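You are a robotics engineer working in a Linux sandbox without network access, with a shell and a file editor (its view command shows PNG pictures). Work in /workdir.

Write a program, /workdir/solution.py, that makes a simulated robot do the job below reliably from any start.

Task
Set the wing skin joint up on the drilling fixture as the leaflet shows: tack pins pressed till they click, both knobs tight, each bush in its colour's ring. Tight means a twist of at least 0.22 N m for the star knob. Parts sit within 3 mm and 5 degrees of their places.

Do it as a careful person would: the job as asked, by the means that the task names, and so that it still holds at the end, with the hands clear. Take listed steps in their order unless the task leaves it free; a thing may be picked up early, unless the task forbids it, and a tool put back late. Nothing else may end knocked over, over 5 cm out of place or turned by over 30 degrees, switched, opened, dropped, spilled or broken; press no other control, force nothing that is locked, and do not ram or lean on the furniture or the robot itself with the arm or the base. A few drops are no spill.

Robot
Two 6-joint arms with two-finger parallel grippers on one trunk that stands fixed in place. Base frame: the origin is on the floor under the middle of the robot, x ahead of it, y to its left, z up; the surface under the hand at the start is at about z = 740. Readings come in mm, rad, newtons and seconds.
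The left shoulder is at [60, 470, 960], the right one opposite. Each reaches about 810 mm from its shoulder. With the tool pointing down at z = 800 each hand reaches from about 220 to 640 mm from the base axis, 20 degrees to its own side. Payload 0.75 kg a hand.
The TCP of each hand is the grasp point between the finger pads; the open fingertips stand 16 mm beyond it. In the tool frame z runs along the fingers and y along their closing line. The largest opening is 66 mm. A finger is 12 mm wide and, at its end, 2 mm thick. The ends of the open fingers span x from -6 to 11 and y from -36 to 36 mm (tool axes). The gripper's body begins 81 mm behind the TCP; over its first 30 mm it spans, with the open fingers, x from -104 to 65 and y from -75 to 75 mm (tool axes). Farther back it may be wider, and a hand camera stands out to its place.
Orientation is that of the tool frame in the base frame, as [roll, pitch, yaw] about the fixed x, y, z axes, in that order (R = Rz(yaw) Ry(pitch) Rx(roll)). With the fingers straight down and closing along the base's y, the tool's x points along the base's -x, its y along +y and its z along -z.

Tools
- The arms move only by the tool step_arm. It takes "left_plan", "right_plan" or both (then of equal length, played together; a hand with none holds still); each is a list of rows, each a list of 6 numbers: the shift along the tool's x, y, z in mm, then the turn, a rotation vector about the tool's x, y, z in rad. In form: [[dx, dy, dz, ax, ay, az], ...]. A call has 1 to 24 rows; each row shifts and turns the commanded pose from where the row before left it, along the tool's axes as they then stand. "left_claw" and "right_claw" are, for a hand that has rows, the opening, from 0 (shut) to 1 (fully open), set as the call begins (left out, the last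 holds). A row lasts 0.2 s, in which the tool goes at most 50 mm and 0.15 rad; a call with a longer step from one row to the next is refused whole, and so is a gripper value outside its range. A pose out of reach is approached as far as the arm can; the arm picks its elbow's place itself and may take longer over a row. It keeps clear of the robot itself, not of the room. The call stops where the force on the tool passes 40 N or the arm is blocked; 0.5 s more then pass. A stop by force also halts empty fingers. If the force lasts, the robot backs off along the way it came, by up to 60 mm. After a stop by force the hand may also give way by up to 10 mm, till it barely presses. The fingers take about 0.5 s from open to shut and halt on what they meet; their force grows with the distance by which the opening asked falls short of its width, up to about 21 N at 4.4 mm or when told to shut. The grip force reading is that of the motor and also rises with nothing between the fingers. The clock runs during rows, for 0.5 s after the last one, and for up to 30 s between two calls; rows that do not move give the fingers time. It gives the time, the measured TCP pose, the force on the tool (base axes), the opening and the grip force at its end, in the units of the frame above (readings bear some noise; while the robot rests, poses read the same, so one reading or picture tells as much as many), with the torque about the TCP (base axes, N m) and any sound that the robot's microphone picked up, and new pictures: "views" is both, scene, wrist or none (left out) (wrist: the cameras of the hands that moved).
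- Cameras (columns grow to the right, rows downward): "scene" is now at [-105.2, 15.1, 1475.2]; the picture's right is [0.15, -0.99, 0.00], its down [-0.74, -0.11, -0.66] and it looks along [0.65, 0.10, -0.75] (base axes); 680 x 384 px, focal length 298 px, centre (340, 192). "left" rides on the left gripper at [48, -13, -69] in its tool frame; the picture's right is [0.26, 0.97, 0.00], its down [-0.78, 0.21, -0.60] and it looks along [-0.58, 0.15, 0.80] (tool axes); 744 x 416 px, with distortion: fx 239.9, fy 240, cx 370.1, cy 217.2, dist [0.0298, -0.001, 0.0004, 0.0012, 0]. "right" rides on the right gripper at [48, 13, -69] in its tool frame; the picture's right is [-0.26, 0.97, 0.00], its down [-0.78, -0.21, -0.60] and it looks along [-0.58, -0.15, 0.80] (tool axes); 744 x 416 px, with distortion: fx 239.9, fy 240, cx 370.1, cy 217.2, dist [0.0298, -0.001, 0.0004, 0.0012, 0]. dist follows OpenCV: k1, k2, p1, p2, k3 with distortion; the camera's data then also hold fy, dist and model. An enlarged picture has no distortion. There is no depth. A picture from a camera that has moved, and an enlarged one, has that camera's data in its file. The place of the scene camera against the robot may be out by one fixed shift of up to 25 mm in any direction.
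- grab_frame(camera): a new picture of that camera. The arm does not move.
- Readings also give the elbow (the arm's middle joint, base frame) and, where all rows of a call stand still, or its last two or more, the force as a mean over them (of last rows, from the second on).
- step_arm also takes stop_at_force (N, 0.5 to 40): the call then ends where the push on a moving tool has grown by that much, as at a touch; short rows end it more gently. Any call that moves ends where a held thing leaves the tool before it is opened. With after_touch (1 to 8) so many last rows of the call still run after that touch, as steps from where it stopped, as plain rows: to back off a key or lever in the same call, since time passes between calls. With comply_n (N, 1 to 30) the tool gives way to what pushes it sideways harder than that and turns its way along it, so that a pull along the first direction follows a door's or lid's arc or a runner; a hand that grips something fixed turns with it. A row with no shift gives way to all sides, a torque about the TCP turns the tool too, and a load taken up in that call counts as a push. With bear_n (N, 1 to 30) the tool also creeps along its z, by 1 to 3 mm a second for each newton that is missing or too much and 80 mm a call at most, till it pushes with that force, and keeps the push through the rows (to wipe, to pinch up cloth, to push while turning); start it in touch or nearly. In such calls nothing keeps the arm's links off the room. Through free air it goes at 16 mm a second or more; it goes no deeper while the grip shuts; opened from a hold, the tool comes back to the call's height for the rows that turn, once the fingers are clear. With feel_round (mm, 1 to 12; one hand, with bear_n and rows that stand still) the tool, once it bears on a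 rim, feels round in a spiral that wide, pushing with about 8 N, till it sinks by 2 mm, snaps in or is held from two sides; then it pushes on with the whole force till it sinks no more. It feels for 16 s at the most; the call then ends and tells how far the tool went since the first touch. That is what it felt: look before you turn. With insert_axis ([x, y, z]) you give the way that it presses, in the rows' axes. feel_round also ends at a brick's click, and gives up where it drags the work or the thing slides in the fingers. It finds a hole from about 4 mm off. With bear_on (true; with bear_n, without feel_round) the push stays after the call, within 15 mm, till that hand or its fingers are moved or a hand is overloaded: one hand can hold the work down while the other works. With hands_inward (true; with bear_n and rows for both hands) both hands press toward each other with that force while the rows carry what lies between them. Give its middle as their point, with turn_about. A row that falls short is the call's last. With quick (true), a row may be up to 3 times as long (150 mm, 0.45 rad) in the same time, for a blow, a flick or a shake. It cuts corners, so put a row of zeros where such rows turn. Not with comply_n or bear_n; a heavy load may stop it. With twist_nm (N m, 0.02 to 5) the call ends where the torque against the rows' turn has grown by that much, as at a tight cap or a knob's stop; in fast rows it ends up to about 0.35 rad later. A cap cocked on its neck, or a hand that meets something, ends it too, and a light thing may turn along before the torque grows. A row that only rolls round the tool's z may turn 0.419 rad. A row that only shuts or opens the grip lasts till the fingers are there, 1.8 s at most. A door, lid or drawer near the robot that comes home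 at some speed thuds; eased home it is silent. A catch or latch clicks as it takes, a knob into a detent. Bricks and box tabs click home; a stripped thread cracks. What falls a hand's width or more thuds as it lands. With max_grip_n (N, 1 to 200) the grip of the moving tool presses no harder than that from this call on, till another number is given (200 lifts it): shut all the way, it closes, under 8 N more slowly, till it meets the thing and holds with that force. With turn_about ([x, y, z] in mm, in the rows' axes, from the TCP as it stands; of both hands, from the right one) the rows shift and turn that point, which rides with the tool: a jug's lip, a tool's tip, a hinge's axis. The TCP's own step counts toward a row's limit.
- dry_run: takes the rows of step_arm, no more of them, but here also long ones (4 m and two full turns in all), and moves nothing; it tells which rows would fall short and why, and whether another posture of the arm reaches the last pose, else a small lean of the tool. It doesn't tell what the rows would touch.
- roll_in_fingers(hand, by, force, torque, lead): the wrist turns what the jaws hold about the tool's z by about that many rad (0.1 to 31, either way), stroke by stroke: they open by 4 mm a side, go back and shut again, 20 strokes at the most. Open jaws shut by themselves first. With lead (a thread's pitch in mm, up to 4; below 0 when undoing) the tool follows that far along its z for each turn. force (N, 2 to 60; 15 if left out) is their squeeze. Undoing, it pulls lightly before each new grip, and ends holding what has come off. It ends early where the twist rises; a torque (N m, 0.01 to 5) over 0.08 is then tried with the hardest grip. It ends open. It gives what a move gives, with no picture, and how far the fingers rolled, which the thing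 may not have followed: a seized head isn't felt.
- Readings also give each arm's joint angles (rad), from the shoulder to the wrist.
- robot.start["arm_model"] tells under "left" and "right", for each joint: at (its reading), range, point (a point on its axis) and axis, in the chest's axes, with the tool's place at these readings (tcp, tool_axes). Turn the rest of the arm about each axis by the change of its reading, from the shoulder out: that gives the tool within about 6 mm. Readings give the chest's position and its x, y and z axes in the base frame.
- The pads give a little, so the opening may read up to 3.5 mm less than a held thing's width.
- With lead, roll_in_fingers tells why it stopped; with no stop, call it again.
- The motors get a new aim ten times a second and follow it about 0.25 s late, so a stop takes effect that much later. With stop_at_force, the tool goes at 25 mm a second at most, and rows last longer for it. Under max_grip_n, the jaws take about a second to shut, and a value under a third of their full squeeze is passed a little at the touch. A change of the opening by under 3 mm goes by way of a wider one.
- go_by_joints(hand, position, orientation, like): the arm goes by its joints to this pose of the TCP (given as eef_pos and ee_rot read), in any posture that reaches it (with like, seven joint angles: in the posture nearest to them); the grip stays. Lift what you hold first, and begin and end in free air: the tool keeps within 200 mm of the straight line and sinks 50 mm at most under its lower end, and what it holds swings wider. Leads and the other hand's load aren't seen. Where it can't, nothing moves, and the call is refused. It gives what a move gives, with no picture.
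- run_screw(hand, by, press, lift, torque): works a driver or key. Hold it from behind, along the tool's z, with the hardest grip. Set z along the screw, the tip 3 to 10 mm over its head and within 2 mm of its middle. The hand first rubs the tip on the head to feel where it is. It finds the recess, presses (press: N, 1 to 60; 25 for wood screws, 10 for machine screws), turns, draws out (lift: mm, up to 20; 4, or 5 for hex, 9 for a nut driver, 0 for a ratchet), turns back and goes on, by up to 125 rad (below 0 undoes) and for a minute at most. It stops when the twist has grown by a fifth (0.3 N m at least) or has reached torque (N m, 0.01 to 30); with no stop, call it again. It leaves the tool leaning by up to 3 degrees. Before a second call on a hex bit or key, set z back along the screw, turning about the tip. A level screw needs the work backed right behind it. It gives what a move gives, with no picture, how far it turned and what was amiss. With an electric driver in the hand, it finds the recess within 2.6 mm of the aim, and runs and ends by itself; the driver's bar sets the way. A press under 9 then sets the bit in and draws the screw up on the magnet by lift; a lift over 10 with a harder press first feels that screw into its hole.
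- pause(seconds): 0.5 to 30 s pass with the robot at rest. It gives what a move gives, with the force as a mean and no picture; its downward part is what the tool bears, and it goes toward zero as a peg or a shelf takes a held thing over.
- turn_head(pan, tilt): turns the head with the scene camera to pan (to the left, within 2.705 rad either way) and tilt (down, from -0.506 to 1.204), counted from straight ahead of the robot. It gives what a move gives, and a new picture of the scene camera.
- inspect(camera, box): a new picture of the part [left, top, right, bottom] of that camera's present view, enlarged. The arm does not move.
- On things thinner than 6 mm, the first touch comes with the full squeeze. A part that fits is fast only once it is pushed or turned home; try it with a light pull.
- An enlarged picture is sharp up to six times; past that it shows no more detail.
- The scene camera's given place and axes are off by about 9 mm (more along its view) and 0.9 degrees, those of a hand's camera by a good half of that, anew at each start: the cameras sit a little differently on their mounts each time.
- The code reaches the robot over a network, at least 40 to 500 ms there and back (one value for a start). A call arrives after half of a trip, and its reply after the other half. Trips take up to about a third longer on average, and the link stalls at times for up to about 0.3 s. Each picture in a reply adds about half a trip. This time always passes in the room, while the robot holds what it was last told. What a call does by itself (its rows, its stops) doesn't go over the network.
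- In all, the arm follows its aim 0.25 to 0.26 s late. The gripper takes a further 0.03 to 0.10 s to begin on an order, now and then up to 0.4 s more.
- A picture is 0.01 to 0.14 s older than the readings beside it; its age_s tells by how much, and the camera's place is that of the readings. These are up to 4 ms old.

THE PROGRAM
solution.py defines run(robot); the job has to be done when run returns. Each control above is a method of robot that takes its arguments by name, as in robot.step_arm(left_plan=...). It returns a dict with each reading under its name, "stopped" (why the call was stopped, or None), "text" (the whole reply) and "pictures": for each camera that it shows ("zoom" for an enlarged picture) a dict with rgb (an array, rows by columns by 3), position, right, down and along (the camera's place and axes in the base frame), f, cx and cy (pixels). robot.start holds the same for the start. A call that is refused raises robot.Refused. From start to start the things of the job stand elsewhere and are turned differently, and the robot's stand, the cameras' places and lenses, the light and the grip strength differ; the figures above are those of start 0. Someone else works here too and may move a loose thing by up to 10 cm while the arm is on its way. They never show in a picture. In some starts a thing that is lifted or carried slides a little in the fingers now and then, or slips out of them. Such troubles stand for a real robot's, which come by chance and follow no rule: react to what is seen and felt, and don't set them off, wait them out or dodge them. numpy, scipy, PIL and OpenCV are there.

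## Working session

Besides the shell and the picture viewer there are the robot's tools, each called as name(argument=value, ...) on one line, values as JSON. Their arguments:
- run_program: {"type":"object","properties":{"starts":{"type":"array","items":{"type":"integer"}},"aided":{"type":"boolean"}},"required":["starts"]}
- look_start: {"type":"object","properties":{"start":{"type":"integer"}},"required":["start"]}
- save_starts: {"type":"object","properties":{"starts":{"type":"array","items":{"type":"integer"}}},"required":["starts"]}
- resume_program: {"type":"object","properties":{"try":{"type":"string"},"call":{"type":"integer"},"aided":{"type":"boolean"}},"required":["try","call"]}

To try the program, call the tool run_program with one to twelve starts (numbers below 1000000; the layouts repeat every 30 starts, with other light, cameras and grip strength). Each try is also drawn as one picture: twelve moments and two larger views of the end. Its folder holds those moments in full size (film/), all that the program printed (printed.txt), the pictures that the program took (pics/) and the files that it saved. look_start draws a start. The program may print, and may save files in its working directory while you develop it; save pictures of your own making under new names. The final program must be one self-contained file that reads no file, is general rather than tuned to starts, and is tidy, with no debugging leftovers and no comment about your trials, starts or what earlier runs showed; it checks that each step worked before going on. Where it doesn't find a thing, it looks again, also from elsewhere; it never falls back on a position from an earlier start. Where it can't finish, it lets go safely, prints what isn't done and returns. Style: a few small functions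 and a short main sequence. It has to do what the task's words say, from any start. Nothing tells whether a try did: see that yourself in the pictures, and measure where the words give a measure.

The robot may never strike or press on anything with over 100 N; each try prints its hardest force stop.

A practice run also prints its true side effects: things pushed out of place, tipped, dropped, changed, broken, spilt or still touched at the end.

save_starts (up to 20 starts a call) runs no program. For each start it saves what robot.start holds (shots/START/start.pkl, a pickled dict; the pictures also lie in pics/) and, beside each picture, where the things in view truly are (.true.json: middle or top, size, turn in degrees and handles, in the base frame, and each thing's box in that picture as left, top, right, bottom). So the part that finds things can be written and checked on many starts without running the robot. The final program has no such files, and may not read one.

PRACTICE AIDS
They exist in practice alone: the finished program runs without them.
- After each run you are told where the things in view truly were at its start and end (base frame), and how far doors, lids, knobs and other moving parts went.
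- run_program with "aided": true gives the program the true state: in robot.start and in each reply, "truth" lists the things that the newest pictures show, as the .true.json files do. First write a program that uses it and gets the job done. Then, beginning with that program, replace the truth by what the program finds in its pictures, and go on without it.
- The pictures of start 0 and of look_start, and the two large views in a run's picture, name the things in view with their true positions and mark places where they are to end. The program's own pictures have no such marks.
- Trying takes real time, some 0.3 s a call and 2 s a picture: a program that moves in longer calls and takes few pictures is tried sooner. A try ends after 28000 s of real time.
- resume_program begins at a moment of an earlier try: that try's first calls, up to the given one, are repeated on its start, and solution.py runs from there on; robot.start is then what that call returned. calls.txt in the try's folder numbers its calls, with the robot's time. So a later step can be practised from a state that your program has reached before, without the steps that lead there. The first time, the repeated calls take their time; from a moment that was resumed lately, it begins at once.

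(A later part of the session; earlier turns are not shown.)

```bash
cd /workdir && cat src/i_skills.py src/z_dev.py build.py
```

```text
# ---------------------------------------------------------------- taking and setting down

ROLL = .32


def focus(body, frame):
    """Points that a picture has to take in to show a part at a frame, and what is next to it."""
    reach, top = LONG.get(body.kind, 0) + 15, outline_of(body.kind, 12)[:, 2].max() + 18
    return np.r_[around(apply(frame, UP * 15), 48), apply(frame, [(-reach, 0, 0), (reach, 0, 0), (0, 0, top)])]


def examine(cell, arm, part):
    """Measures the part below the hand. A small one that fits badly may have tumbled into another posture."""
    fit = cell.look(arm, focus(part, part.frame), [part], {part: resting(part, 1.5, 1 if part.kind in LONG else 5)})
    for seed in (1, 2):
        if fit.support()[0] < .55:
            fit = fit.again(seed, {part: resting(part, 3, 2 if part.kind in LONG else 10)})
    if fit.support()[0] < (.55 if part.upright else .8):
        cell.things.remove(part)
        score, rival = search_for(cell, part.kind, fit.views, True) if part.kind in TUMBLES else (0, None)
        note(f'rival {score:.2f} {rival and (rival.middle.round(), rival.frame[:3, 2].round(2))} against {fit.support()[0]:.2f}')  #dev
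        if fit.support()[0] < max(.42, score):
            fit.undo()
            cell.things += [rival] * int(score > .35)
            raise Trouble(f'the {part.kind} is not where it was')
        cell.things.append(part)
    arm.learn(fit)


def take_hold(cell, part, seat):
    """Closes the hand that can best bring a part to a seat on it; tells which arm that is."""
    for _ in range(2):
        cost, arm, grasp, opening = plan(cell, part, seat)
        note(f'==== {seat.kind} {part.place.round()} -> {seat.frame[:3, 3].round()} cost {cost:.1f} {arm and (arm.name, np.degrees(np.arccos(-grasp[2, 2] * .9999)).round(), opening)}')  #dev
        if cost == np.inf:
            raise Trouble(f'the {part.kind} is out of reach')
        park(cell, cell.arms[arm.side > 0])
        above = part.outline()[:, 2].max() - (part.frame @ grasp)[2, 3] + 22
        arm.travel(shifted(part.frame @ grasp, UP * (above + 10)), opening)
        examine(cell, arm, part)
        if strain(arm, part.frame @ grasp) < np.inf or plan(cell, part, seat)[0] == np.inf:
            break
    hand = part.frame @ grasp
    arm.settle(arm.hand, shifted(hand, UP * above), 1.3)
    if arm.slide(hand[2, 3] - arm.hand.place[2]) > 4:
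        raise Trouble(f'the fingers met something above the {part.kind}')
    arm.grip(0)
    note(f'pick width {arm.width} miss {gap(arm.hand.frame, hand).round(3)}')  #dev
    if not arm.grips(part):
        raise Trouble(f'the fingers missed the {part.kind}')
    part.attach(arm.hand)
    arm.held = part
    part.local = shifted(part.local, (0, -apply(part.local, part.handle)[1], 0))
    return arm


def in_hand(arm, shift, pitch):
    """The prior of the held part: the jaws fix it across, but it may sit higher, or turned between them."""
    prior = loose((shift, .5, shift), (1.5, pitch, 1.5), arm.hand.frame[:3, :3], apply(arm.hand.frame, PINCH) - arm.held.place)
    return np.c_[prior, loose(0, (0, 0, pitch * 1.5 * (arm.held.kind == 'knob')), arm.held.frame[:3, :3])]


def surroundings(cell, seat):
    """The things around a seat that tell where it is, with the prior of its support if that can be pushed about."""
    if seat.support in (None, cell.things[0]):
        return [cell.things[0]] + cell.placed, {}
    return [seat.support, cell.things[0]] + cell.placed, {seat.support: resting(seat.support, 2, .3)}


def sight(cell, arm, seat):
    """Measures how the held part stands to its seat. It may have slid in the fingers, or swung round between them."""
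    part, (near, free), before = arm.held, surroundings(cell, seat), arm.held.local
    fit = cell.look(arm, focus(part, shifted(part.frame, -UP * 12)), [part] + near, {part: in_hand(arm, 1.2, 2), **free}, True)
    for seed, (shift, pitch) in enumerate(((4, 4), (8, 3), (4, 10), (8, 3), (9, 14), (8, 3), (9, 14))):
        if fit.support(part)[0] < (.8 if part.kind in LONG else .68):
            fit = fit.again(seed, {part: in_hand(arm, shift, pitch)})
            note(f'again {fit.support(part)}')  #dev
    for swing in np.outer(np.arange(1, 6) * .3, SIDES).flat:
        if fit.support(part)[0] < .45 and part.kind not in LONG:
            fit.undo()
            part.local = pose(PINCH, about('y', swing)) @ pose(-PINCH) @ before
            fit = Fit(fit.views, fit.bodies, fit.scene, {**fit.free, part: in_hand(arm, 4, 8)})
            note(f'swing {swing:.1f} {fit.support(part)}')  #dev
    if fit.support(part)[0] < .45:
        fit.undo()
        part.local = before
        if seat.support:
            raise Trouble(f'the {part.kind} is not seen in the fingers')
        return
    arm.learn(fit)
    note(f'in hand {gap(before, part.local).round(3)} hand {gap(fit.first[arm.hand], arm.hand.frame).round(3)}')  #dev
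    if norm(part.local[:3, 2] - before[:3, 2]) > .4:
        raise Trouble(f'the {part.kind} has swung round in the fingers')


def aim(cell, arm, seat):
    """The seat's frame, turned as suits the arm best."""
    cost, frame, _ = seat_site(cell, arm.held, seat, 5).best(arm, inv(arm.held.local), (6,))
    if cost == np.inf:
        raise Trouble(f'the {seat.kind} cannot be set down as it sits in the fingers')
    return inv(seat.frame) @ shifted(frame, -UP * 5)


def misses(part, goal):
    """How far the two ends of a part are from their places."""
    ends = np.outer(SIDES, (LONG.get(part.kind, 0), 0, 0))
    return apply(part.frame, ends) - apply(goal, ends)


def heights(part, goal):
    return misses(part, goal)[:, 2]


def catch_studs(cell, arm, seat, goal):
    """Rolled about its length, a bar wedges on a stud's tip, so its other end still bears while that feels for its stud."""
    arm.slide(seat.entry - heights(arm.held, goal).mean() - 8)
    for _ in range(3):
        arm.feel(8, 3)
        sight(cell, arm, seat)
        report(arm, goal, 'felt')  #dev
        if np.abs(misses(arm.held, goal)[:, :2]).max() > 5 or np.ptp(heights(arm.held, goal)) > 16:
            break
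        if heights(arm.held, goal).max() < seat.entry - 3.2:
            return True
    return False


def level(arm, goal, lift):
    """Takes the roll out of a held bar."""
    for share in (1 / 3, 1 / 2, 1):
        roll = turn_of((inv(goal) @ arm.held.frame)[:3, :3]) * (share, 0, 0)
        way = arm.way_to(arm.held, shifted(arm.held.frame @ pose(axes=turn(-roll)), UP * lift))
        arm.move([nudged(arm.command, way * (k + 1) / 6) for k in range(6)])


def push_home(cell, arm, seat, goal):
    """Lowers the held part, working it in where it is held up; tells whether it got to its seat."""
    part, cell.heard = arm.held, ''
    clicks = part.kind == 'pin' and seat.support.kind == 'fixture'
    for force in (0, 9, 10, 11, 12):
        left = heights(part, goal)
        if force and (part.kind in ('stringer', 'jig', 'spacer') and left.max() < seat.entry - 6):
            arm.shake(turn(UP * (force - 9) * .4) @ goal[:3, 1], -force / 2)
        elif force:
            arm.feel(force, 4 if left.mean() > seat.entry - 6 else 2)
        if not force or heights(part, goal).mean() > 7:
            arm.slide(-heights(part, goal).mean() - 9)
        if 'snap' in cell.heard:
            return True
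        if part.kind in LONG or seat.support is not cell.things[0] or abs(heights(part, goal).mean()) > 3:
            sight(cell, arm, seat)
        report(arm, goal, f'pushed {force}')  #dev
        if heights(part, goal).max() < 3 and not clicks:
            return True
        if norm(misses(part, goal)[:, :2], axis=1).max() > 5:
            break
    return False


def insert(cell, arm, seat):
    """Brings the held part over its seat and works it in."""
    part, spin = arm.held, aim(cell, arm, seat)
    on_studs = part.kind in ('stringer', 'jig') and seat.support
    roll = ROLL * np.sign((seat.frame @ spin)[0, 1]) if on_studs else 0
    rolled = spin @ pose(axes=turn((roll, 0, 0)))
    arm.travel(shifted(seat.frame @ rolled, UP * (seat.entry + 15)) @ inv(part.local))
    for _ in range(5):
        sight(cell, arm, seat)
        goal = seat.frame @ spin
        arm.settle(part, shifted(seat.frame @ rolled, UP * (seat.entry + 6)), 1.2 if seat.support else 4)
        if not seat.support:
            arm.slide(-heights(part, goal).mean() - 9)
            return
        caught = not on_studs or catch_studs(cell, arm, seat, goal)
        if on_studs:
            level(arm, goal, -3 if caught else 8)
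        if caught and push_home(cell, arm, seat, goal):
            return
        if arm.slide(max(seat.entry + 14 - heights(part, goal).min(), 8), 24) > 8:
            break
    raise Trouble(f'the {part.kind} does not go in')


def nearest_spin(part, seat):
    return min((seat.frame @ spin for spin in spins(TURNS[part.kind] if part.kind in LONG else 72)),
               key=lambda frame: norm(gap(frame, part.frame)[3:]))


def seated(part, seat):
    miss = misses(part, nearest_spin(part, seat))
    return part.upright and norm(miss[:, :2], axis=1).max() < 3.2 and np.abs(miss[:, 2]).max() < 2.6


def release(cell, arm, seat):
    """Lets go, draws the hand up and looks whether the part has stayed in its seat."""
    part, arm.held, (near, free) = arm.held, None, surroundings(cell, seat)
    part.attach(None)
    arm.move([arm.poised(.4)] * 2)
    arm.grip(arm.width + 9)
    part.frame = nearest_spin(part, seat)
    arm.slide(part.outline()[:, 2].max() - arm.hand.place[2] + 32, 40)
    prior = loose(1.5, 1 if part.kind in LONG else 3) if seat.support else resting(part, 3, 3)
    fit = cell.look(arm, focus(part, part.frame), [part] + near, {part: prior, **free}, from_head=bool(seat.support))
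    for seed in (1, 2):
        if fit.support(part)[0] < .55:
            fit = fit.again(seed)
    note(f'released {part.kind} {fit.support(part)[0]:.2f} off {gap(fit.first[part], part.frame).round(3)}')  #dev
    arm.learn(fit)
    if not seat.support:
        return
    if 'snap' not in cell.heard and not (fit.support(part)[0] > .35 and seated(part, seat)):
        raise Trouble(f'the {part.kind} has not stayed in its seat')
    part.frame = nearest_spin(part, seat)


def carry(cell, part, seat):
    arm = take_hold(cell, part, seat)
    if arm.slide(30, 22) > 12:
        raise Trouble(f'the {part.kind} does not come up')
    insert(cell, arm, seat)
    release(cell, arm, seat)


def drawn(jig, far):
    """The jig's frame when it is drawn along its length toward the robot."""
    return shifted(jig.frame, -far * np.sign(jig.frame[0, 0]) * jig.frame[:3, 0])


def draw_out(cell, jig):
    """Draws the jig along the bench by one of its arms, till the fingers have room at its middle."""
    start = jig.frame
    for goal in [drawn(jig, far) for far in range(50, 140, 15)]:
        jig.frame = goal
        if taking(cell, jig) < EASY:
            break
    jig.frame, seat = start, Seat('jig', None, goal, 0)
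    jig.handle, jig.width = (-98, 0, 8.5), 22
    try:
        arm = take_hold(cell, jig, seat)
        way = arm.way_to(jig, shifted(jig.frame, goal[:3, 3] - start[:3, 3]))
        arm.move([nudged(arm.poised(.5), way * share) for share in np.linspace(0, 1, 20)])
        release(cell, arm, Seat('jig', None, flat(*jig.place[:2], start[2, 3], yaw_of(jig.frame)), 0))
    finally:
        jig.handle, jig.width = GRIPS['jig']
    return True


# ---------------------------------------------------------------- the knobs

HALF_PITCH = .625
THREAD = 7.
TWIST = .44  # as read at the wrist, whose own friction takes up to 0.2 of it


def over_knob(arm, knob):
    """The most upright frame in which the hand can grasp a knob and give it half a turn, and how much that leans."""
    x, y, _ = knob.place - arm.shoulder
    for lean in np.arange(0, .3, .02):
        hand = pose(knob.place + UP * 21, hand_axes(np.arctan2(y, x), lean)) @ pose(-PINCH * UP)
        if arm.headroom(hand, 597) > 15:
            return lean, hand @ flat(0, 0, 0, (yaw_of(hand) - yaw_of(knob.frame)) % (np.pi / 3) - 2 * np.pi / 3)
    return np.inf, None


def knob_height(cell, arm, knob, seat):
    """Measures how far a knob on its stud is above the jig."""
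    others = [thing for thing in [cell.things[0]] + cell.placed if thing is not knob]
    fit = cell.look(arm, focus(knob, knob.frame), [knob] + others, {knob: loose((.4, .4, 1.5), (.5, .5, 18))}, from_head=True)
    for seed in range(1, 5):
        if fit.support(knob)[0] < .55:
            fit = fit.again(seed)
    if fit.support(knob)[0] < .45:
        fit.undo()
        raise Trouble('the knob is not seen on its stud')
    arm.learn(fit)
    note(f'@ knob {(knob.place - seat.frame[:3, 3] + UP * 7).round(1)} {fit.support(knob)[0]:.2f} hand {(apply(arm.hand.frame, PINCH * UP) - knob.place).round(1)}')  #dev
    return knob.place[2] - seat.frame[2, 3] + THREAD


def wind_up(arm):
    """Turns on by small steps; tells whether the wrist has come to bear the twist that it takes."""
    most = 0
    for _ in range(10):
        arm.roll(.025, 2)
        note(f'twist {arm.twisting:.2f} w {arm.width}')  #dev
        most = max(most, arm.twisting)
        if most > TWIST + .08:
            break
    return most > TWIST


def stroke(arm, knob, slowly):
    """Gives the knob half a turn at most; tells whether it turned, is tight, or slipped in the fingers."""
    arm.grip(0)
    first, place = arm.joints(arm.reading)[5], arm.hand.place
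    stopped = arm.roll(np.pi, 72 if slowly else 23, twist_nm=.25)
    tight = stopped and wind_up(arm)
    turned = (arm.joints(arm.reading)[5] - first + 1) % (2 * np.pi) - 1
    square = arm.grips(knob) and norm((arm.hand.place - place)[:2]) < 9
    note(f'@ stroke {slowly} turned {turned:.2f} w {arm.width} moved {(arm.hand.place - place).round(1)} M {arm.twisting:.2f} {bool(stopped)}')  #dev
    arm.grip(58)
    knob.frame = knob.frame @ flat(0, 0, -HALF_PITCH * turned / np.pi, -turned)
    arm.roll(-turned if stopped else -np.pi)
    return 'tight' if square and tight else 'turned' if square and not stopped else 'slipped'


def tighten(cell, knob, seat):
    """Runs a knob down until it is seen to sit on the jig and has withstood the full twist."""
    arm = min(cell.arms, key=lambda arm: over_knob(arm, knob)[0])
    if over_knob(arm, knob)[1] is None:
        raise Trouble('the knob cannot be turned')
    park(cell, cell.arms[arm.side > 0])
    note(f'==== tighten lean {over_knob(arm, knob)[0]}')  #dev
    arm.travel(shifted(over_knob(arm, knob)[1], UP * 26), 58)
    height = knob_height(cell, arm, knob, seat)
    for _ in range(9):
        hand = over_knob(arm, knob)[1]
        arm.settle(arm.hand, shifted(hand, UP * 14), 1.3)
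        arm.slide(hand[2, 3] - arm.hand.place[2])
        for count in range(5):
            outcome = stroke(arm, knob, slowly=height - count * HALF_PITCH < 1.5)
            if outcome != 'turned':
                break
        arm.slide(22, 30)
        height = knob_height(cell, arm, knob, seat)
        if outcome == 'tight' and height < 1.3:
            return
    raise Trouble('the knob does not get tight')


# ---- development aids
import pickle as _pk, time as _tm, sys as _sys, types as _ty, os as _os, json as _js
np.set_printoptions(precision=3, suppress=True, linewidth=200)
_m = _sys.modules['sol'] = _ty.ModuleType('sol')
for _n, _c in list(globals().items()):
    if isinstance(_c, type) and _c.__module__ == Body.__module__ and _n != 'Body':
        setattr(_m, _n, _c)
_m.Body = Body
for _c in list(vars(_m).values()):
    if isinstance(_c, type): _c.__module__ = 'sol'
Cell.__getstate__ = lambda self: {k: v for k, v in self.__dict__.items() if k not in ('robot', 'reply')}
View.__getstate__ = lambda self: {k: v for k, v in self.__dict__.items() if k not in ('smooth', 'masks')}
def _set(self, d):
    self.__dict__.update(d); self.smooth = cv2.GaussianBlur(self.rgb.astype(np.float32), (0, 0), .8)
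View.__setstate__ = _set
DEV = dict(n=0, t=0, t0=_tm.time(), on=False, cfg={})
class Logged:
    def __init__(self, robot):
        self.r = robot; self.Refused = robot.Refused; self.start = self.last = robot.start; self.f = open('log.pkl', 'wb')
    def __getattr__(self, name):
        def call(**kw):
            DEV['n'] += 1
            rep = getattr(self.r, name)(**kw)
            DEV['t'] = rep.get('time_s', DEV['t'])
            _pk.dump((name, kw, {k: v for k, v in rep.items() if k != 'pictures'}, DEV['n']), self.f); self.f.flush()
            if rep.get('stopped'): note(f'   stopped: {rep["stopped"][:110]}')
            if name == 'go_by_joints': note(f'   anchor {np.round(np.subtract(rep[kw["hand"] + "_eef_pos"], self.last[kw["hand"] + "_eef_pos"]), 1)} F {self.last[kw["hand"] + "_ft_force"]} -> {rep[kw["hand"] + "_ft_force"]}')
            if 'left_eef_pos' in rep: self.last = rep
            extra = [l for l in rep['text'].split('\n') if not l.startswith(('left_', 'right_', 'time_s', 'chest', 'head pan', 'stopped', 'stops so far')) and 'joints allow' not in l]
            if extra and name not in ('inspect', 'turn_head'): note(f'   text: {" / ".join(extra)[:300]}')
            return rep
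        return call
def note(text):
    if DEV['on']: DEV['out'].write(f'{DEV["n"]:4d} {DEV["t"]:6.0f} {_tm.time() - DEV["t0"]:5.0f} {text}\n')
    else: print(text)
def dev_start(robot):
    DEV['out'] = open('out.txt', 'w', buffering=1); DEV['on'] = True; _os.makedirs('dbg', exist_ok=True)
    DEV['cfg'] = _js.load(open('/workdir/dev.json'))
    return Logged(robot)
def overlay(fit, k=0, s=1):
    e = fit.edges[k]; im = cv2.resize(e.view.rgb, None, fx=s, fy=s, interpolation=cv2.INTER_CUBIC)
    for p, ok in zip(e.pixels, fit.found[fit.source == k]):
        cv2.circle(im, tuple(np.rint(((p + .5) * s - .5) * 8).astype(int)), 8, (0, 255, 0) if ok else (255, 0, 255), -1, cv2.LINE_AA, 3)
    return im
def show(fit):
    note('look ' + ' '.join(f'{str(b.kind)[:8]} {fit.support(b)[0]:.2f}/{fit.support(b)[1]}' for b in fit.bodies if (fit.owner == b).any()) + f' |x| {norm(fit.x):.1f}')
    if DEV['on']:
        ims = [cv2.resize(overlay(fit, k), (744, 417)) for k in range(len(fit.views))]
        cv2.imwrite(f'dbg/{DEV["n"]:04d}.jpg', np.hstack(ims)[..., ::-1], [1, 92])
def snapshot(cell, *more):
    if DEV['on']: _pk.dump((cell, *more), open(f'dbg/{DEV["n"]:04d}.pkl', 'wb'))
def dev_go(cell, todo):
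    _pk.dump(cell, open(f'state{DEV["n"]:04d}_{len(todo)}.pkl', 'wb'))
def dev_look(cell, arm, seat):
    part = arm.held
    fit = cell.look(arm, focus(part, part.frame), [part, cell.things[0]] + cell.placed, {part: in_hand(arm, 2, 5)}, from_head=True)
    g = min((gap(part.frame, seat.frame @ s) for s in spins(72)), key=lambda g: norm(g[3:]))
    note(f'   devlook miss {g[:3].round(1)} {(g[3:] * 1e3).round()} in hand {gap(fit.first[part], part.local).round(3)}'); fit.undo()

def report(arm, goal, tag):
    part = arm.held; h = LONG.get(part.kind, 0); pts = np.array([(-h, 0, 0), (h, 0, 0)])
    e = apply(inv(goal) @ part.frame, pts) - pts
    r = turn_of((inv(goal) @ part.frame)[:3, :3])
    note(f'@ {tag} s {e[0, 0]:.1f} l {e[:, 1].round(1)} z {e[:, 2].round(1)} roll {r[0]:.2f} {r[1]:.2f} F {(arm.force @ goal[:3, :3]).round(1)}')

_run, _insert = run, insert
def insert(cell, arm, seat):
    drops = DEV.setdefault('drops', str(DEV['cfg'].get('drop', '')).split(','))
    if arm.held.kind in drops and seat.support is cell.things[0]:
        drops.remove(arm.held.kind); part = arm.held; rnd = np.random.default_rng(DEV['n'] + DEV['cfg'].get('seed', 0))
        spot = seat.frame[:3, 3] + np.r_[rnd.uniform(-1, 1, 2) * 25, 0] if DEV['cfg'].get('over') else free_spots(cell, part)[rnd.integers(12)][:3, 3] + (25, 0, 0)
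        hand = arm.hand.frame if strain(arm, shifted(arm.hand.frame, spot + UP * 70 - part.place)) < 99 else seat.frame @ aim(cell, arm, seat) @ inv(part.local)
        hand = hand @ pose(axes=turn((.15, rnd.uniform(-.4, .1), 0)))
        arm.travel(shifted(hand, spot + UP * (DEV['cfg'].get('over', 0) + 50) - (hand @ part.local)[:3, 3]))
        arm.grip(66); arm.grip(0)
        raise Trouble('dev drop')
    _insert(cell, arm, seat)
def run(robot):
    cfg = _js.load(open('/workdir/dev.json'))
    if 'state' not in cfg: return _run(robot)
    robot = dev_start(robot); cell = _pk.load(open('/workdir/runs/' + cfg['state'], 'rb')); cell.robot = robot
    DEV['n'] = cfg.get('call', int(cfg['state'].split('state')[1][:4]))
    todo = list(leaflet_order(cell))[-int(cfg['state'].split('_')[-1][:-4]):][:cfg.get('count', 99)]
    try:
        if 'call' in cfg:
            for arm in cell.arms: arm.read(robot.start); arm.anchor()
            clear_hands(cell); review(cell)
        for seat in todo:
            dev_go(cell, todo[todo.index(seat):])
            cell.placed.append(persist(cell, fill, seat))
            if seat.kind == 'knob' and not cfg.get('loose'): persist(cell, tighten, cell.placed[-1], seat)
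    except Trouble as trouble: print('Not done', trouble)
    clear_hands(cell)
import sys,json,re
parts='a_base b_solid b_parts c_fit d_kin f_survey e_arm g_cell h_plan i_skills j_main'.split()
src='\n\n\n'.join(open(f'/workdir/src/{p}.py').read().strip('\n') for p in parts)+'\n'
if sys.argv[1:]==['final']:
    src=''.join(l for l in src.splitlines(True) if not l.rstrip().endswith('#dev'))
else:
    src+=open('/workdir/src/z_dev.py').read()
    json.dump(dict((a.split('=')[0],int(a.split('=')[1]) if a.split('=')[1].isdigit() else a.split('=')[1]) for a in sys.argv[1:]),open('/workdir/dev.json','w'))
open('/workdir/solution.py','w').write(src)
```

```bash
cd /workdir && mkdir -p old/v7 && cp src/*.py old/v7/ && python build.py && cat tmp/pl.py && cat tmp/s.sh && ls runs/031_start10/*.pkl runs/031_start12/*.pkl && time OMP_NUM_THREADS=1 python tmp/pl.py 12 16 10 | cut -c1-170
```

```text
import sys,time,pickle; sys.path.insert(0,'/workdir')
exec(open('/workdir/solution.py').read())
class R: pass
def carry(cell,part,seat):
    global line
    way=plan(cell,part,seat)
    line+=f' {seat.kind}{"" if seat.support is cell.things[0] else "*"+str(seat.frame[:2,3].round().astype(int)).replace(" ",",")}:{way[0]:.0f}{way[1].name[0] if way[1] else ""}{int(np.degrees(np.arccos(-way[2][2,2]*.9999))) if way[1] else ""}'
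    if way[1] and part.kind in LONG: line+=f'b{abs(apply(way[2],PINCH)[0]):.0f}'
    part.frame=seat.frame
note=lambda t:0
def draw_out(cell,jig):
    global line
    start=jig.frame
    for goal in [drawn(jig, far) for far in range(50, 140, 15)]:
        jig.frame = goal
        if taking(cell, jig) < EASY: break
    jig.frame=start; jig.handle, jig.width = (-98, 0, 8.5), 22
    line+=' DRAW'; carry(cell,jig,Seat('jig',None,goal,0)); jig.handle, jig.width = GRIPS['jig']; return True

for s in map(int,sys.argv[1:]):
    r=R(); r.start=pickle.load(open(f'/workdir/shots/{s}/start.pkl','rb'))
    cell=Cell(r); cell.things=[Body(k,f) for k,f in pickle.load(open(f'/workdir/tmp/layout{s}.pkl','rb'))]
    line=f'start {s} {cell.things[0].place[:2].round()}'; t=time.time()
    try:
        fetch_early(cell)
        for seat in list(leaflet_order(cell)): cell.placed.append(fill(cell,seat))
    except Trouble as e: line+=f" !! {e}"
    print(line,round(time.time()-t))
#!/bin/bash
# usage: s.sh run [regex] [from] [to]
grep -E "${2:-====|!!}" /workdir/runs/$1/out.txt | awk "\$1>=${3:-0} && \$1<=${4:-99999}" | sed -E 's/np.float64//; s/ +/ /g; s/text: the (left|right) tool went since the first touch/went/' | cut -c1-${W:-125} | awk "NR<=${N:-45}"
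runs/031_start10/log.pkl
runs/031_start10/state0048_0.pkl
runs/031_start10/state0068_19.pkl
runs/031_start10/state0097_18.pkl
runs/031_start10/state0121_17.pkl
runs/031_start10/state0150_16.pkl
runs/031_start10/state0196_15.pkl
runs/031_start10/state0274_14.pkl
runs/031_start10/state0363_13.pkl
runs/031_start10/state0391_12.pkl
runs/031_start12/log.pkl
runs/031_start12/state0049_0.pkl
runs/031_start12/state0049_19.pkl
runs/031_start12/state0073_18.pkl
runs/031_start12/state0105_17.pkl
runs/031_start12/state0130_16.pkl
runs/031_start12/state0166_15.pkl
runs/031_start12/state0246_14.pkl
runs/031_start12/state0304_13.pkl
runs/031_start12/state0335_12.pkl
runs/031_start12/state0363_11.pkl
runs/031_start12/state0397_10.pkl
runs/031_start12/state0447_9.pkl
runs/031_start12/state0533_8.pkl
runs/031_start12/state0673_7.pkl
runs/031_start12/state0778_6.pkl
runs/031_start12/state0823_5.pkl
runs/031_start12/state0869_4.pkl
runs/031_start12/state0918_3.pkl
start 12 [500.  90.] board:2l10b0 skin:3l30b0 skin:2l0b0 stringer:1l15b0 spacer*[335,,,0]:0r0 pin*[335,,,0]:0r0 pin:0l0 pin*[335,,,0]:0r0 pin:0l0 pin:3r25 pin:1r20 spacer
start 16 [550. -10.] blue*[,570,-580]:12r50 spacer*[460,320]:1l15 board:40l35b15 skin*[385,290]:3l10b0 skin:72l45b45 skin:6l35b15 stringer:18r35b15 spacer*[385,-10]:1l10 
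start 10 [500. -10.] blue*[410,290]:7l45 board:8l35b0 skin:22l45b15 skin:5l20b0 stringer:4r30b0 spacer*[335,-10]:1r0 pin*[335,-10]:0r0 pin:1l15 pin:5r40 pin:0r10 pin:0r5 
real	3m36.390s
user	3m34.168s
sys	0m2.057s
```

```bash
cd /workdir && N=40 W=150 bash tmp/s.sh 031_start10 '====|!!|find' 270 500; echo; N=30 W=150 bash tmp/s.sh 031_start12 '====|!!|find' 860 2000
```

```text
 274 687 569 ==== pin [ 505. -365. 754.] -> [460. 81. 758.] cost 5.7 ('right', (40.0), 28.8)
 301 772 651 !! the pin is not seen in the fingers
 320 815 696 find pin 0.57 (array([350.3, -40.5, 745.9]), array([-0.49, 0.87, -0.02]))
 320 815 696 ==== pin [367. -69. 746.] -> [316. 17. 746.] cost 12.2 ('left', (55.0), 28.8)
 323 832 704 !! the pin is not where it was
 332 852 720 find pin 0.04 (array([ 646.4, -162.3, 778.6]), array([-0.03, -0.03, 1. ]))
 332 852 722 ==== pin [ 459. -366. 753.] -> [460. 81. 758.] cost 6.1 ('right', (40.0), 28.8)
 363 927 776 ==== pin [ 463. -417. 754.] -> [ 502. -119. 758.] cost 0.7 ('right', (15.0), 28.8)
 394 1000 833 find pin 0.04 (array([ 647. , -159.4, 778.7]), array([-0.02, 0. , 1. ]))
 397 1008 840 find pin 0.03 (array([ 465.3, -416.7, 787.1]), array([-0.02, -0. , 1. ]))
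 402 1025 849 find pin 0.01 (array([314.1, 15.6, 779.5]), array([0.02, 0.02, 1. ]))
 405 1033 854 find pin 0.00 None
 407 1041 858 !! no pin is to be seen
 410 1041 864 find pin 0.04 (array([ 646.3, -159.7, 778.6]), array([-0.04, -0.07, 1. ]))
 413 1053 873 find pin 0.04 (array([ 646.1, -159.9, 778.6]), array([-0.02, -0. , 1. ]))
 416 1062 879 find pin 0.03 (array([ 464.3, -416.7, 787.2]), array([-0.01, 0. , 1. ]))
 421 1078 889 find pin 0.01 (array([313.9, 15.4, 779.4]), array([0.03, 0.02, 1. ]))
 424 1086 895 find pin 0.00 None
 426 1095 898 !! no pin is to be seen
 429 1095 905 find pin 0.04 (array([ 646.3, -159.8, 778.6]), array([-0.04, -0.07, 1. ]))
 432 1107 913 find pin 0.04 (array([ 646. , -160. , 778.6]), array([-0.02, 0.01, 1. ]))
 435 1115 919 find pin 0.02 (array([ 463.7, -417.2, 787.1]), array([-0.03, -0.01, 1. ]))
 440 1132 930 find pin 0.01 (array([314.3, 15.4, 779.4]), array([0.02, 0.02, 1. ]))
 443 1140 936 find pin 0.00 None
 445 1148 939 !! no pin is to be seen
 448 1148 946 find pin 0.05 (array([ 645.3, -162.4, 778.4]), array([-0.02, -0.06, 1. ]))
 451 1160 953 find pin 0.04 (array([ 646. , -159.3, 778.8]), array([-0.01, -0.01, 1. ]))
 454 1169 960 find pin 0.02 (array([ 463.6, -417.1, 787.1]), array([-0.02, -0.01, 1. ]))
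 459 1186 969 find pin 0.01 (array([314.1, 15.3, 779.4]), array([0.02, 0.02, 1. ]))
 462 1194 974 find pin 0.00 None
 464 1202 977 !! no pin is to be seen
 467 1202 983 find pin 0.05 (array([ 645.3, -163.1, 778.6]), array([-0.02, -0.05, 1. ]))
 470 1214 990 find pin 0.04 (array([ 646.1, -160.5, 778.7]), array([-0.02, -0. , 1. ]))
 473 1222 996 find pin 0.03 (array([ 463.9, -417.3, 787.1]), array([-0.03, -0. , 1. ]))
 478 1239 1005 find pin 0.01 (array([313.9, 15.3, 779.4]), array([0.03, 0.02, 1. ]))
 481 1247 1010 find pin 0.00 None
 483 1256 1014 !! no pin is to be seen
 486 1256 1020 find pin 0.05 (array([ 645.3, -162.6, 778.4]), array([-0.02, -0.06, 1. ]))
 489 1267 1027 find pin 0.04 (array([ 646. , -160.2, 778.6]), array([-0.02, -0. , 1. ]))
 492 1276 1033 find pin 0.03 (array([ 464.2, -416.5, 787.2]), array([-0.01, -0. , 1. ]))

 869 2317 1931 ==== blue [ 413. -221. 740.] -> [337. -11. 740.] cost 0.2 ('right', (5.0), 36)
 891 2371 1978 ==== blue [340. -8. 740.] -> [486. 129. 783.] cost 0.1 ('left', (1.0), 36)
 918 2437 2048 ==== blue [ 780. -349. 740.] -> [517. 29. 783.] cost inf None
 918 2437 2048 !! the blue is out of reach
 926 2458 2069 ==== blue [ 780. -350. 740.] -> [517. 29. 783.] cost inf None
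 926 2458 2069 !! the blue is out of reach
 929 2458 2081 ==== blue [ 780. -350. 740.] -> [517. 29. 783.] cost inf None
 929 2458 2081 !! the blue is out of reach
 932 2458 2094 ==== blue [ 780. -350. 740.] -> [517. 29. 783.] cost inf None
 932 2458 2094 !! the blue is out of reach
 935 2458 2108 ==== blue [ 780. -350. 740.] -> [517. 29. 783.] cost inf None
 935 2458 2108 !! the blue is out of reach
 938 2458 2120 ==== blue [ 780. -350. 740.] -> [517. 29. 783.] cost inf None
 938 2458 2120 !! the blue is out of reach
```

```bash
cd /workdir && python build.py state=031_start10/state0391_12.pkl call=391 count=1 && sed -n 389,393p runs/031_start10/calls.txt | cut -c1-100
```

```text
389 989.6 s step_arm
390 989.8 s inspect
391 990.0 s inspect
392 996.8 s step_arm
393 999.5 s step_arm
```

resume_program(try="031_start10", call=391)

```text
start 10: the program ran to its end; ended at 1158 s after 73 calls; force stops 0; side effects: none; picture: runs/032_start10/film.png
truly, at the start (base frame, mm): backing board middle [323.0, 248.0, 748.0], turned -87.0 degrees; skin panel middle [499.0, 225.0, 752.0], turned 9.0 degrees; skin panel middle [482.0, 443.0, 752.0], turned -76.0 degrees; primed splice stringer middle [324.0, -41.0, 752.0], turned -90.0 degrees; drill jig bar middle [466.0, -266.0, 746.0], turned 0.0 degrees; blue slip bush middle [592.0, 8.0, 761.0], turned 75.0 degrees; blue slip bush middle [398.0, -505.0, 761.0], turned 127.0 degrees; yellow slip bush middle [478.0, -199.0, 761.0], turned -11.0 degrees; yellow slip bush middle [494.0, -501.0, 761.0], turned -77.0 degrees; white slip bush middle [393.0, -95.0, 761.0], turned -18.0 degrees; white slip bush middle [707.0, -279.0, 761.0], turned 51.0 degrees; brass spacer middle [302.0, -370.0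, 752.0], turned -55.0 degrees; brass spacer middle [667.0, -151.0, 752.0], turned 91.0 degrees; copper tack pin middle [479.0, -359.0, 784.0], turned -86.0 degrees; copper tack pin middle [482.0, -409.0, 784.0], turned -86.0 degrees; copper tack pin middle [525.0, -356.0, 784.0], turned -86.0 degrees
truly, at the end (base frame, mm): backing board middle [500.0, -10.0, 760.0], turned 90.0 degrees; skin panel middle [462.0, -10.0, 780.0], turned 90.0 degrees; skin panel middle [538.0, -10.0, 780.0], turned -90.0 degrees; primed splice stringer middle [500.0, -10.0, 784.0], turned -90.0 degrees; drill jig bar middle [466.0, -266.0, 746.0], turned 0.0 degrees; blue slip bush middle [414.0, 283.0, 761.0], turned -177.0 degrees; blue slip bush middle [398.0, -505.0, 761.0], turned 127.0 degrees; yellow slip bush middle [478.0, -199.0, 761.0], turned -11.0 degrees; yellow slip bush middle [494.0, -501.0, 761.0], turned -77.0 degrees; white slip bush middle [393.0, -95.0, 761.0], turned -18.0 degrees; white slip bush middle [707.0, -279.0, 761.0], turned 51.0 degrees; brass spacer middle [338.0, 19.0, 752.0], turned -57.0 degrees; brass spacer middle [667.0, -151.0, 752.0], turned 91.0 degrees; copper tack pin middle [479.0, 90.0, 788.0], turned -136.0 degrees; copper tack pin middle [521.0, -110.0, 788.0], turned -63.0 degrees; copper tack pin middle [479.0, -110.0, 788.0], turned 6.0 degrees
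```

```bash
cd /workdir && grep -v maybe runs/032_start10/out.txt | sed -E 's/np.float64//; s/ +/ /g' | cut -c1-150 | grep -v "check\|settle" | head -80
```

```text
 392 976 974 anchor [0. 0. 0.] F [0.2, 0.3, 0.1] -> [4.5, 1.5, 1.9]
 393 977 975 anchor [ 1.3 -1.3 -0.7] F [3.1, 1.9, -3.8] -> [5.3, 3.9, 1.8]
 403 991 1001 find pin 0.58 (array([352.1, -49.5, 746. ]), array([-0.31, 0.95, -0.03]))
 403 991 1002 ==== pin [362. -81. 747.] -> [318. 14. 746.] cost 11.5 ('left', (60.0), 28.8)
 406 1010 1014 look pin 0.85/129 |x| 1.6
 410 1020 1021 pick width 11.6 miss [ 1.382 1.139 -1.229 -0.009 -0.008 0.028]
 417 1041 1044 look pin 0.89/172 spacer 0.91/143 fixture 0.90/264 skin 0.98/351 stringer 0.87/76 pin 0.92/22 |x| 4.0
 417 1041 1044 in hand [ 1.307 1.504 0.767 -0.018 -0.026 0.029] hand [ 0.181 0.547 0.636 -0.004 0.011 -0.003]
 424 1056 1061 look pin 0.87/131 spacer 0.85/135 fixture 0.90/272 board 1.00/13 skin 0.98/324 stringer 0.83/48 pin 0.86/19 |x| 2.2
 424 1056 1061 in hand [ 0.837 -0.565 -1.455 0.006 0.028 -0.009] hand [-0.271 -0.324 0.137 -0. 0.004 -0.001]
 424 1056 1061 @ pushed 0 s 3.0 l [0.1 0.1] z [0.6 0.6] roll 0.00 -0.00 F [-7.5 -4. 11.4]
 429 1061 1068 look pin 0.90/128 spacer 0.97/57 fixture 0.93/222 skin 1.00/6 skin 0.93/281 stringer 0.91/105 pin 0.83/24 |x| 2.5
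 429 1061 1068 released pin 0.90 off [ 1.131 -2.594 0.279 0.018 -0.002 -0. ]
 429 1061 1069 ==== pin [319. 11. 746.] -> [ 460. -119. 758.] cost 0.3 ('right', (5.0), 28.8)
 435 1088 1085 look pin 0.86/185 |x| 1.3
 440 1100 1093 pick width 11.6 miss [ 0.385 0.836 2.314 0.007 -0.01 0.003]
 446 1111 1109 look pin 0.52/129 fixture 0.78/360 skin 0.92/184 skin 0.81/306 stringer 0.97/559 pin 0.80/40 |x| 3.2
 446 1111 1109 again ((0.5691699604743083), 144)
 446 1111 1110 again ((0.5691699604743083), 144)
 446 1111 1111 again ((0.5691699604743083), 144)
 446 1111 1111 again ((0.5691699604743083), 144)
 446 1111 1112 again ((0.5691699604743083), 144)
 446 1111 1113 again ((0.5691699604743083), 144)
 446 1111 1113 again ((0.5691699604743083), 144)
 446 1111 1113 in hand [ 0.349 0.072 0.629 0.001 -0.013 -0. ] hand [-0.442 0.35 -0.885 -0.007 -0.001 0.002]
 452 1126 1128 look pin 0.60/130 fixture 0.80/273 skin 0.97/174 skin 0.84/308 stringer 0.94/473 pin 0.76/13 |x| 2.7
 452 1126 1129 again ((0.5963302752293578), 130)
 452 1126 1130 again ((0.5963302752293578), 130)
 452 1126 1131 again ((0.5963302752293578), 130)
 452 1126 1131 again ((0.5963302752293578), 130)
 452 1126 1132 again ((0.5963302752293578), 130)
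 452 1126 1133 again ((0.5963302752293578), 130)
 452 1126 1133 again ((0.5963302752293578), 130)
 452 1126 1133 in hand [ 0.085 0.173 0.146 -0.005 0.006 0. ] hand [-0.223 0.543 0.089 -0.001 0.003 -0. ]
 452 1126 1133 @ pushed 0 s -0.4 l [0.2 0.2] z [5.3 5.3] roll -0.00 -0.00 F [ 4. -8.1 10.1]
 453 1138 1144 stopped: stopped in row 2 (right hand): it sank and bears again, or is held from two sides; the commanded pose is now t
 453 1138 1144 text: the right tool went since the first touch: [0.0, 0.2, -4.3] / heard: snap
 454 1138 1145 anchor [-0.1 -0.2 0. ] F [-2.9, -3.1, -2.2] -> [8.1, 7.2, 4.6]
 459 1143 1151 look pin 0.85/241 fixture 0.80/302 skin 0.98/176 skin 0.82/329 stringer 0.93/582 pin 0.45/25 |x| 2.0
 459 1143 1151 released pin 0.85 off [-0.364 -0.052 0.75 -0.005 0.002 0. ]
```

```bash
cd /workdir && python build.py state=031_start12/state0918_3.pkl drop=white
```

```text
(no output)
```

resume_program(try="031_start12", call=918)

```text
start 12: the program ran to its end; ended at 2743 s after 97 calls; force stops 1, the hardest at 45 N; side effects: none; picture: runs/033_start12/film.png
truly, at the start (base frame, mm): backing board middle [296.0, 386.0, 748.0], turned -90.0 degrees; skin panel middle [616.0, 327.0, 752.0], turned -15.0 degrees; skin panel middle [445.0, 562.0, 752.0], turned 67.0 degrees; primed splice stringer middle [376.0, 116.0, 752.0], turned -91.0 degrees; drill jig bar middle [458.0, -130.0, 746.0], turned -1.0 degrees; blue slip bush middle [481.0, -191.0, 761.0], turned 31.0 degrees; blue slip bush middle [785.0, -336.0, 761.0], turned 149.0 degrees; yellow slip bush middle [564.0, -223.0, 761.0], turned -134.0 degrees; yellow slip bush middle [332.0, -223.0, 761.0], turned 1.0 degrees; white slip bush middle [342.0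, -411.0, 761.0], turned 134.0 degrees; white slip bush middle [554.0, -441.0, 761.0], turned 3.0 degrees; brass spacer middle [289.0, -217.0, 752.0], turned -37.0 degrees; brass spacer middle [288.0, -360.0, 752.0], turned 164.0 degrees; copper tack pin middle [430.0, -279.0, 784.0], turned -92.0 degrees; copper tack pin middle [429.0, -329.0, 784.0], turned -92.0 degrees; copper tack pin middle [476.0, -281.0, 784.0], turned -92.0 degrees
truly, at the end (base frame, mm): backing board middle [500.0, 89.0, 760.0], turned -90.0 degrees; skin panel middle [538.0, 90.0, 780.0], turned -90.0 degrees; skin panel middle [462.0, 90.0, 780.0], turned 90.0 degrees; primed splice stringer middle [501.0, 90.0, 784.0], turned -90.0 degrees; drill jig bar middle [347.0, 43.0, 746.0], turned 91.0 degrees; blue slip bush middle [342.0, 26.0, 761.0], turned 2.0 degrees; blue slip bush middle [336.0, 119.0, 773.0], turned -122.0 degrees; yellow slip bush middle [510.0, -488.0, 749.0], turned 128.0 degrees; yellow slip bush middle [538.0, 161.0, 781.0], turned -170.0 degrees; white slip bush middle [342.0, -411.0, 761.0], turned 134.0 degrees; white slip bush middle [554.0, -441.0, 761.0], turned 3.0 degrees; brass spacer middle [500.0, -65.0, 788.0], turned -71.0 degrees; brass spacer middle [514.0, 235.0, 787.0], turned -121.0 degrees; copper tack pin middle [521.0, -10.0, 789.0], turned -163.0 degrees; copper tack pin middle [479.0, -10.0, 789.0], turned -90.0 degrees; copper tack pin middle [521.0, 190.0, 793.0], turned -22.0 degrees
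Not done the blue is not where it was
```

View /workdir/runs/033_start12/film.png

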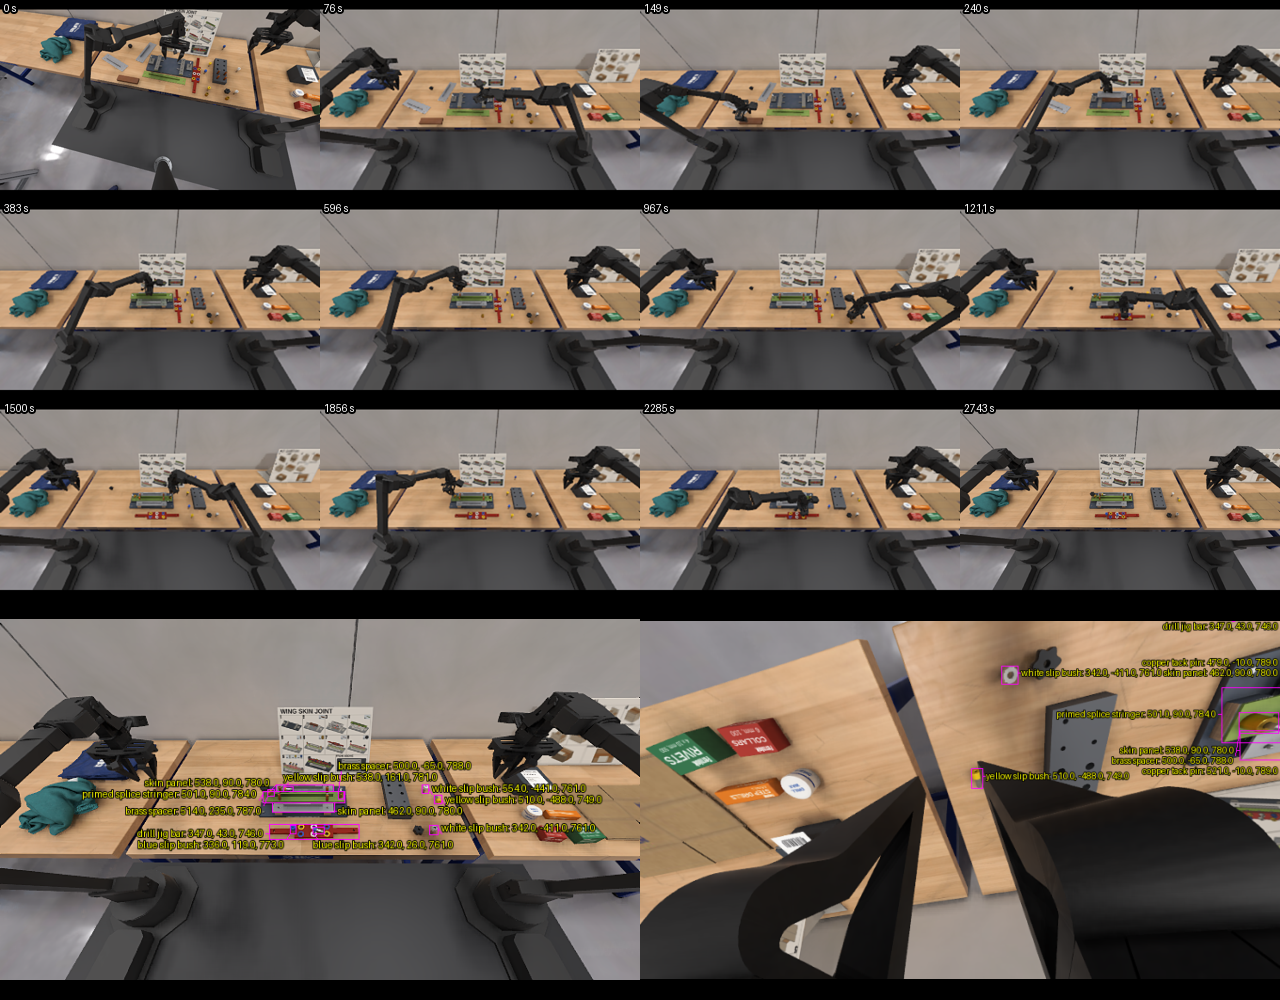

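```bash
cd /workdir && N=40 W=150 bash tmp/s.sh 033_start12 '====|!!|find|stopped'; ls runs/033_start12/
```

```text
 918 0 2207 ==== blue [ 780. -349. 740.] -> [337. 109. 740.] cost 20.9 ('right', (55.0), 36)
 938 2524 2273 ==== blue [338. 108. 740.] -> [517. 29. 783.] cost 1.5 ('left', (20.0), 36)
 944 2549 2293 !! the blue is not where it was
 954 2570 2315 find blue 0.67 (array([344.8, 112.2, 771.2]), array([0., 0., 1.]))
 954 2570 2316 ==== blue [345. 112. 740.] -> [517. 29. 783.] cost 1.5 ('left', (20.0), 36)
 957 2584 2330 !! the blue is not where it was
 967 2605 2356 find blue 0.68 (array([344.8, 112.2, 771.2]), array([0., 0., 1.]))
 967 2605 2358 ==== blue [345. 112. 740.] -> [517. 29. 783.] cost 1.5 ('left', (20.0), 36)
 970 2619 2373 !! the blue is not where it was
 979 2639 2395 find blue 0.68 (array([344.8, 112.2, 771.2]), array([0., 0., 1.]))
 979 2639 2396 ==== blue [345. 112. 740.] -> [517. 29. 783.] cost 1.6 ('left', (20.0), 36)
 982 2653 2407 !! the blue is not where it was
 991 2673 2428 find blue 0.68 (array([344.8, 112.2, 771.2]), array([0., 0., 1.]))
 991 2673 2430 ==== blue [345. 112. 740.] -> [517. 29. 783.] cost 1.6 ('left', (20.0), 36)
 994 2687 2440 !! the blue is not where it was
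1003 2706 2464 find blue 0.68 (array([344.8, 112.2, 771.2]), array([0., 0., 1.]))
1003 2706 2465 ==== blue [345. 112. 740.] -> [517. 29. 783.] cost 1.6 ('left', (20.0), 36)
1006 2720 2481 !! the blue is not where it was
1015 2740 2509 find blue 0.68 (array([344.8, 112.2, 771.2]), array([0., 0., 1.]))
calls.txt
dbg
film
film.png
log.pkl
out.txt
pics
printed.txt
solution.py
state0918_3.pkl
```

```bash
cd /workdir && python build.py
```

```text
(no output)
```

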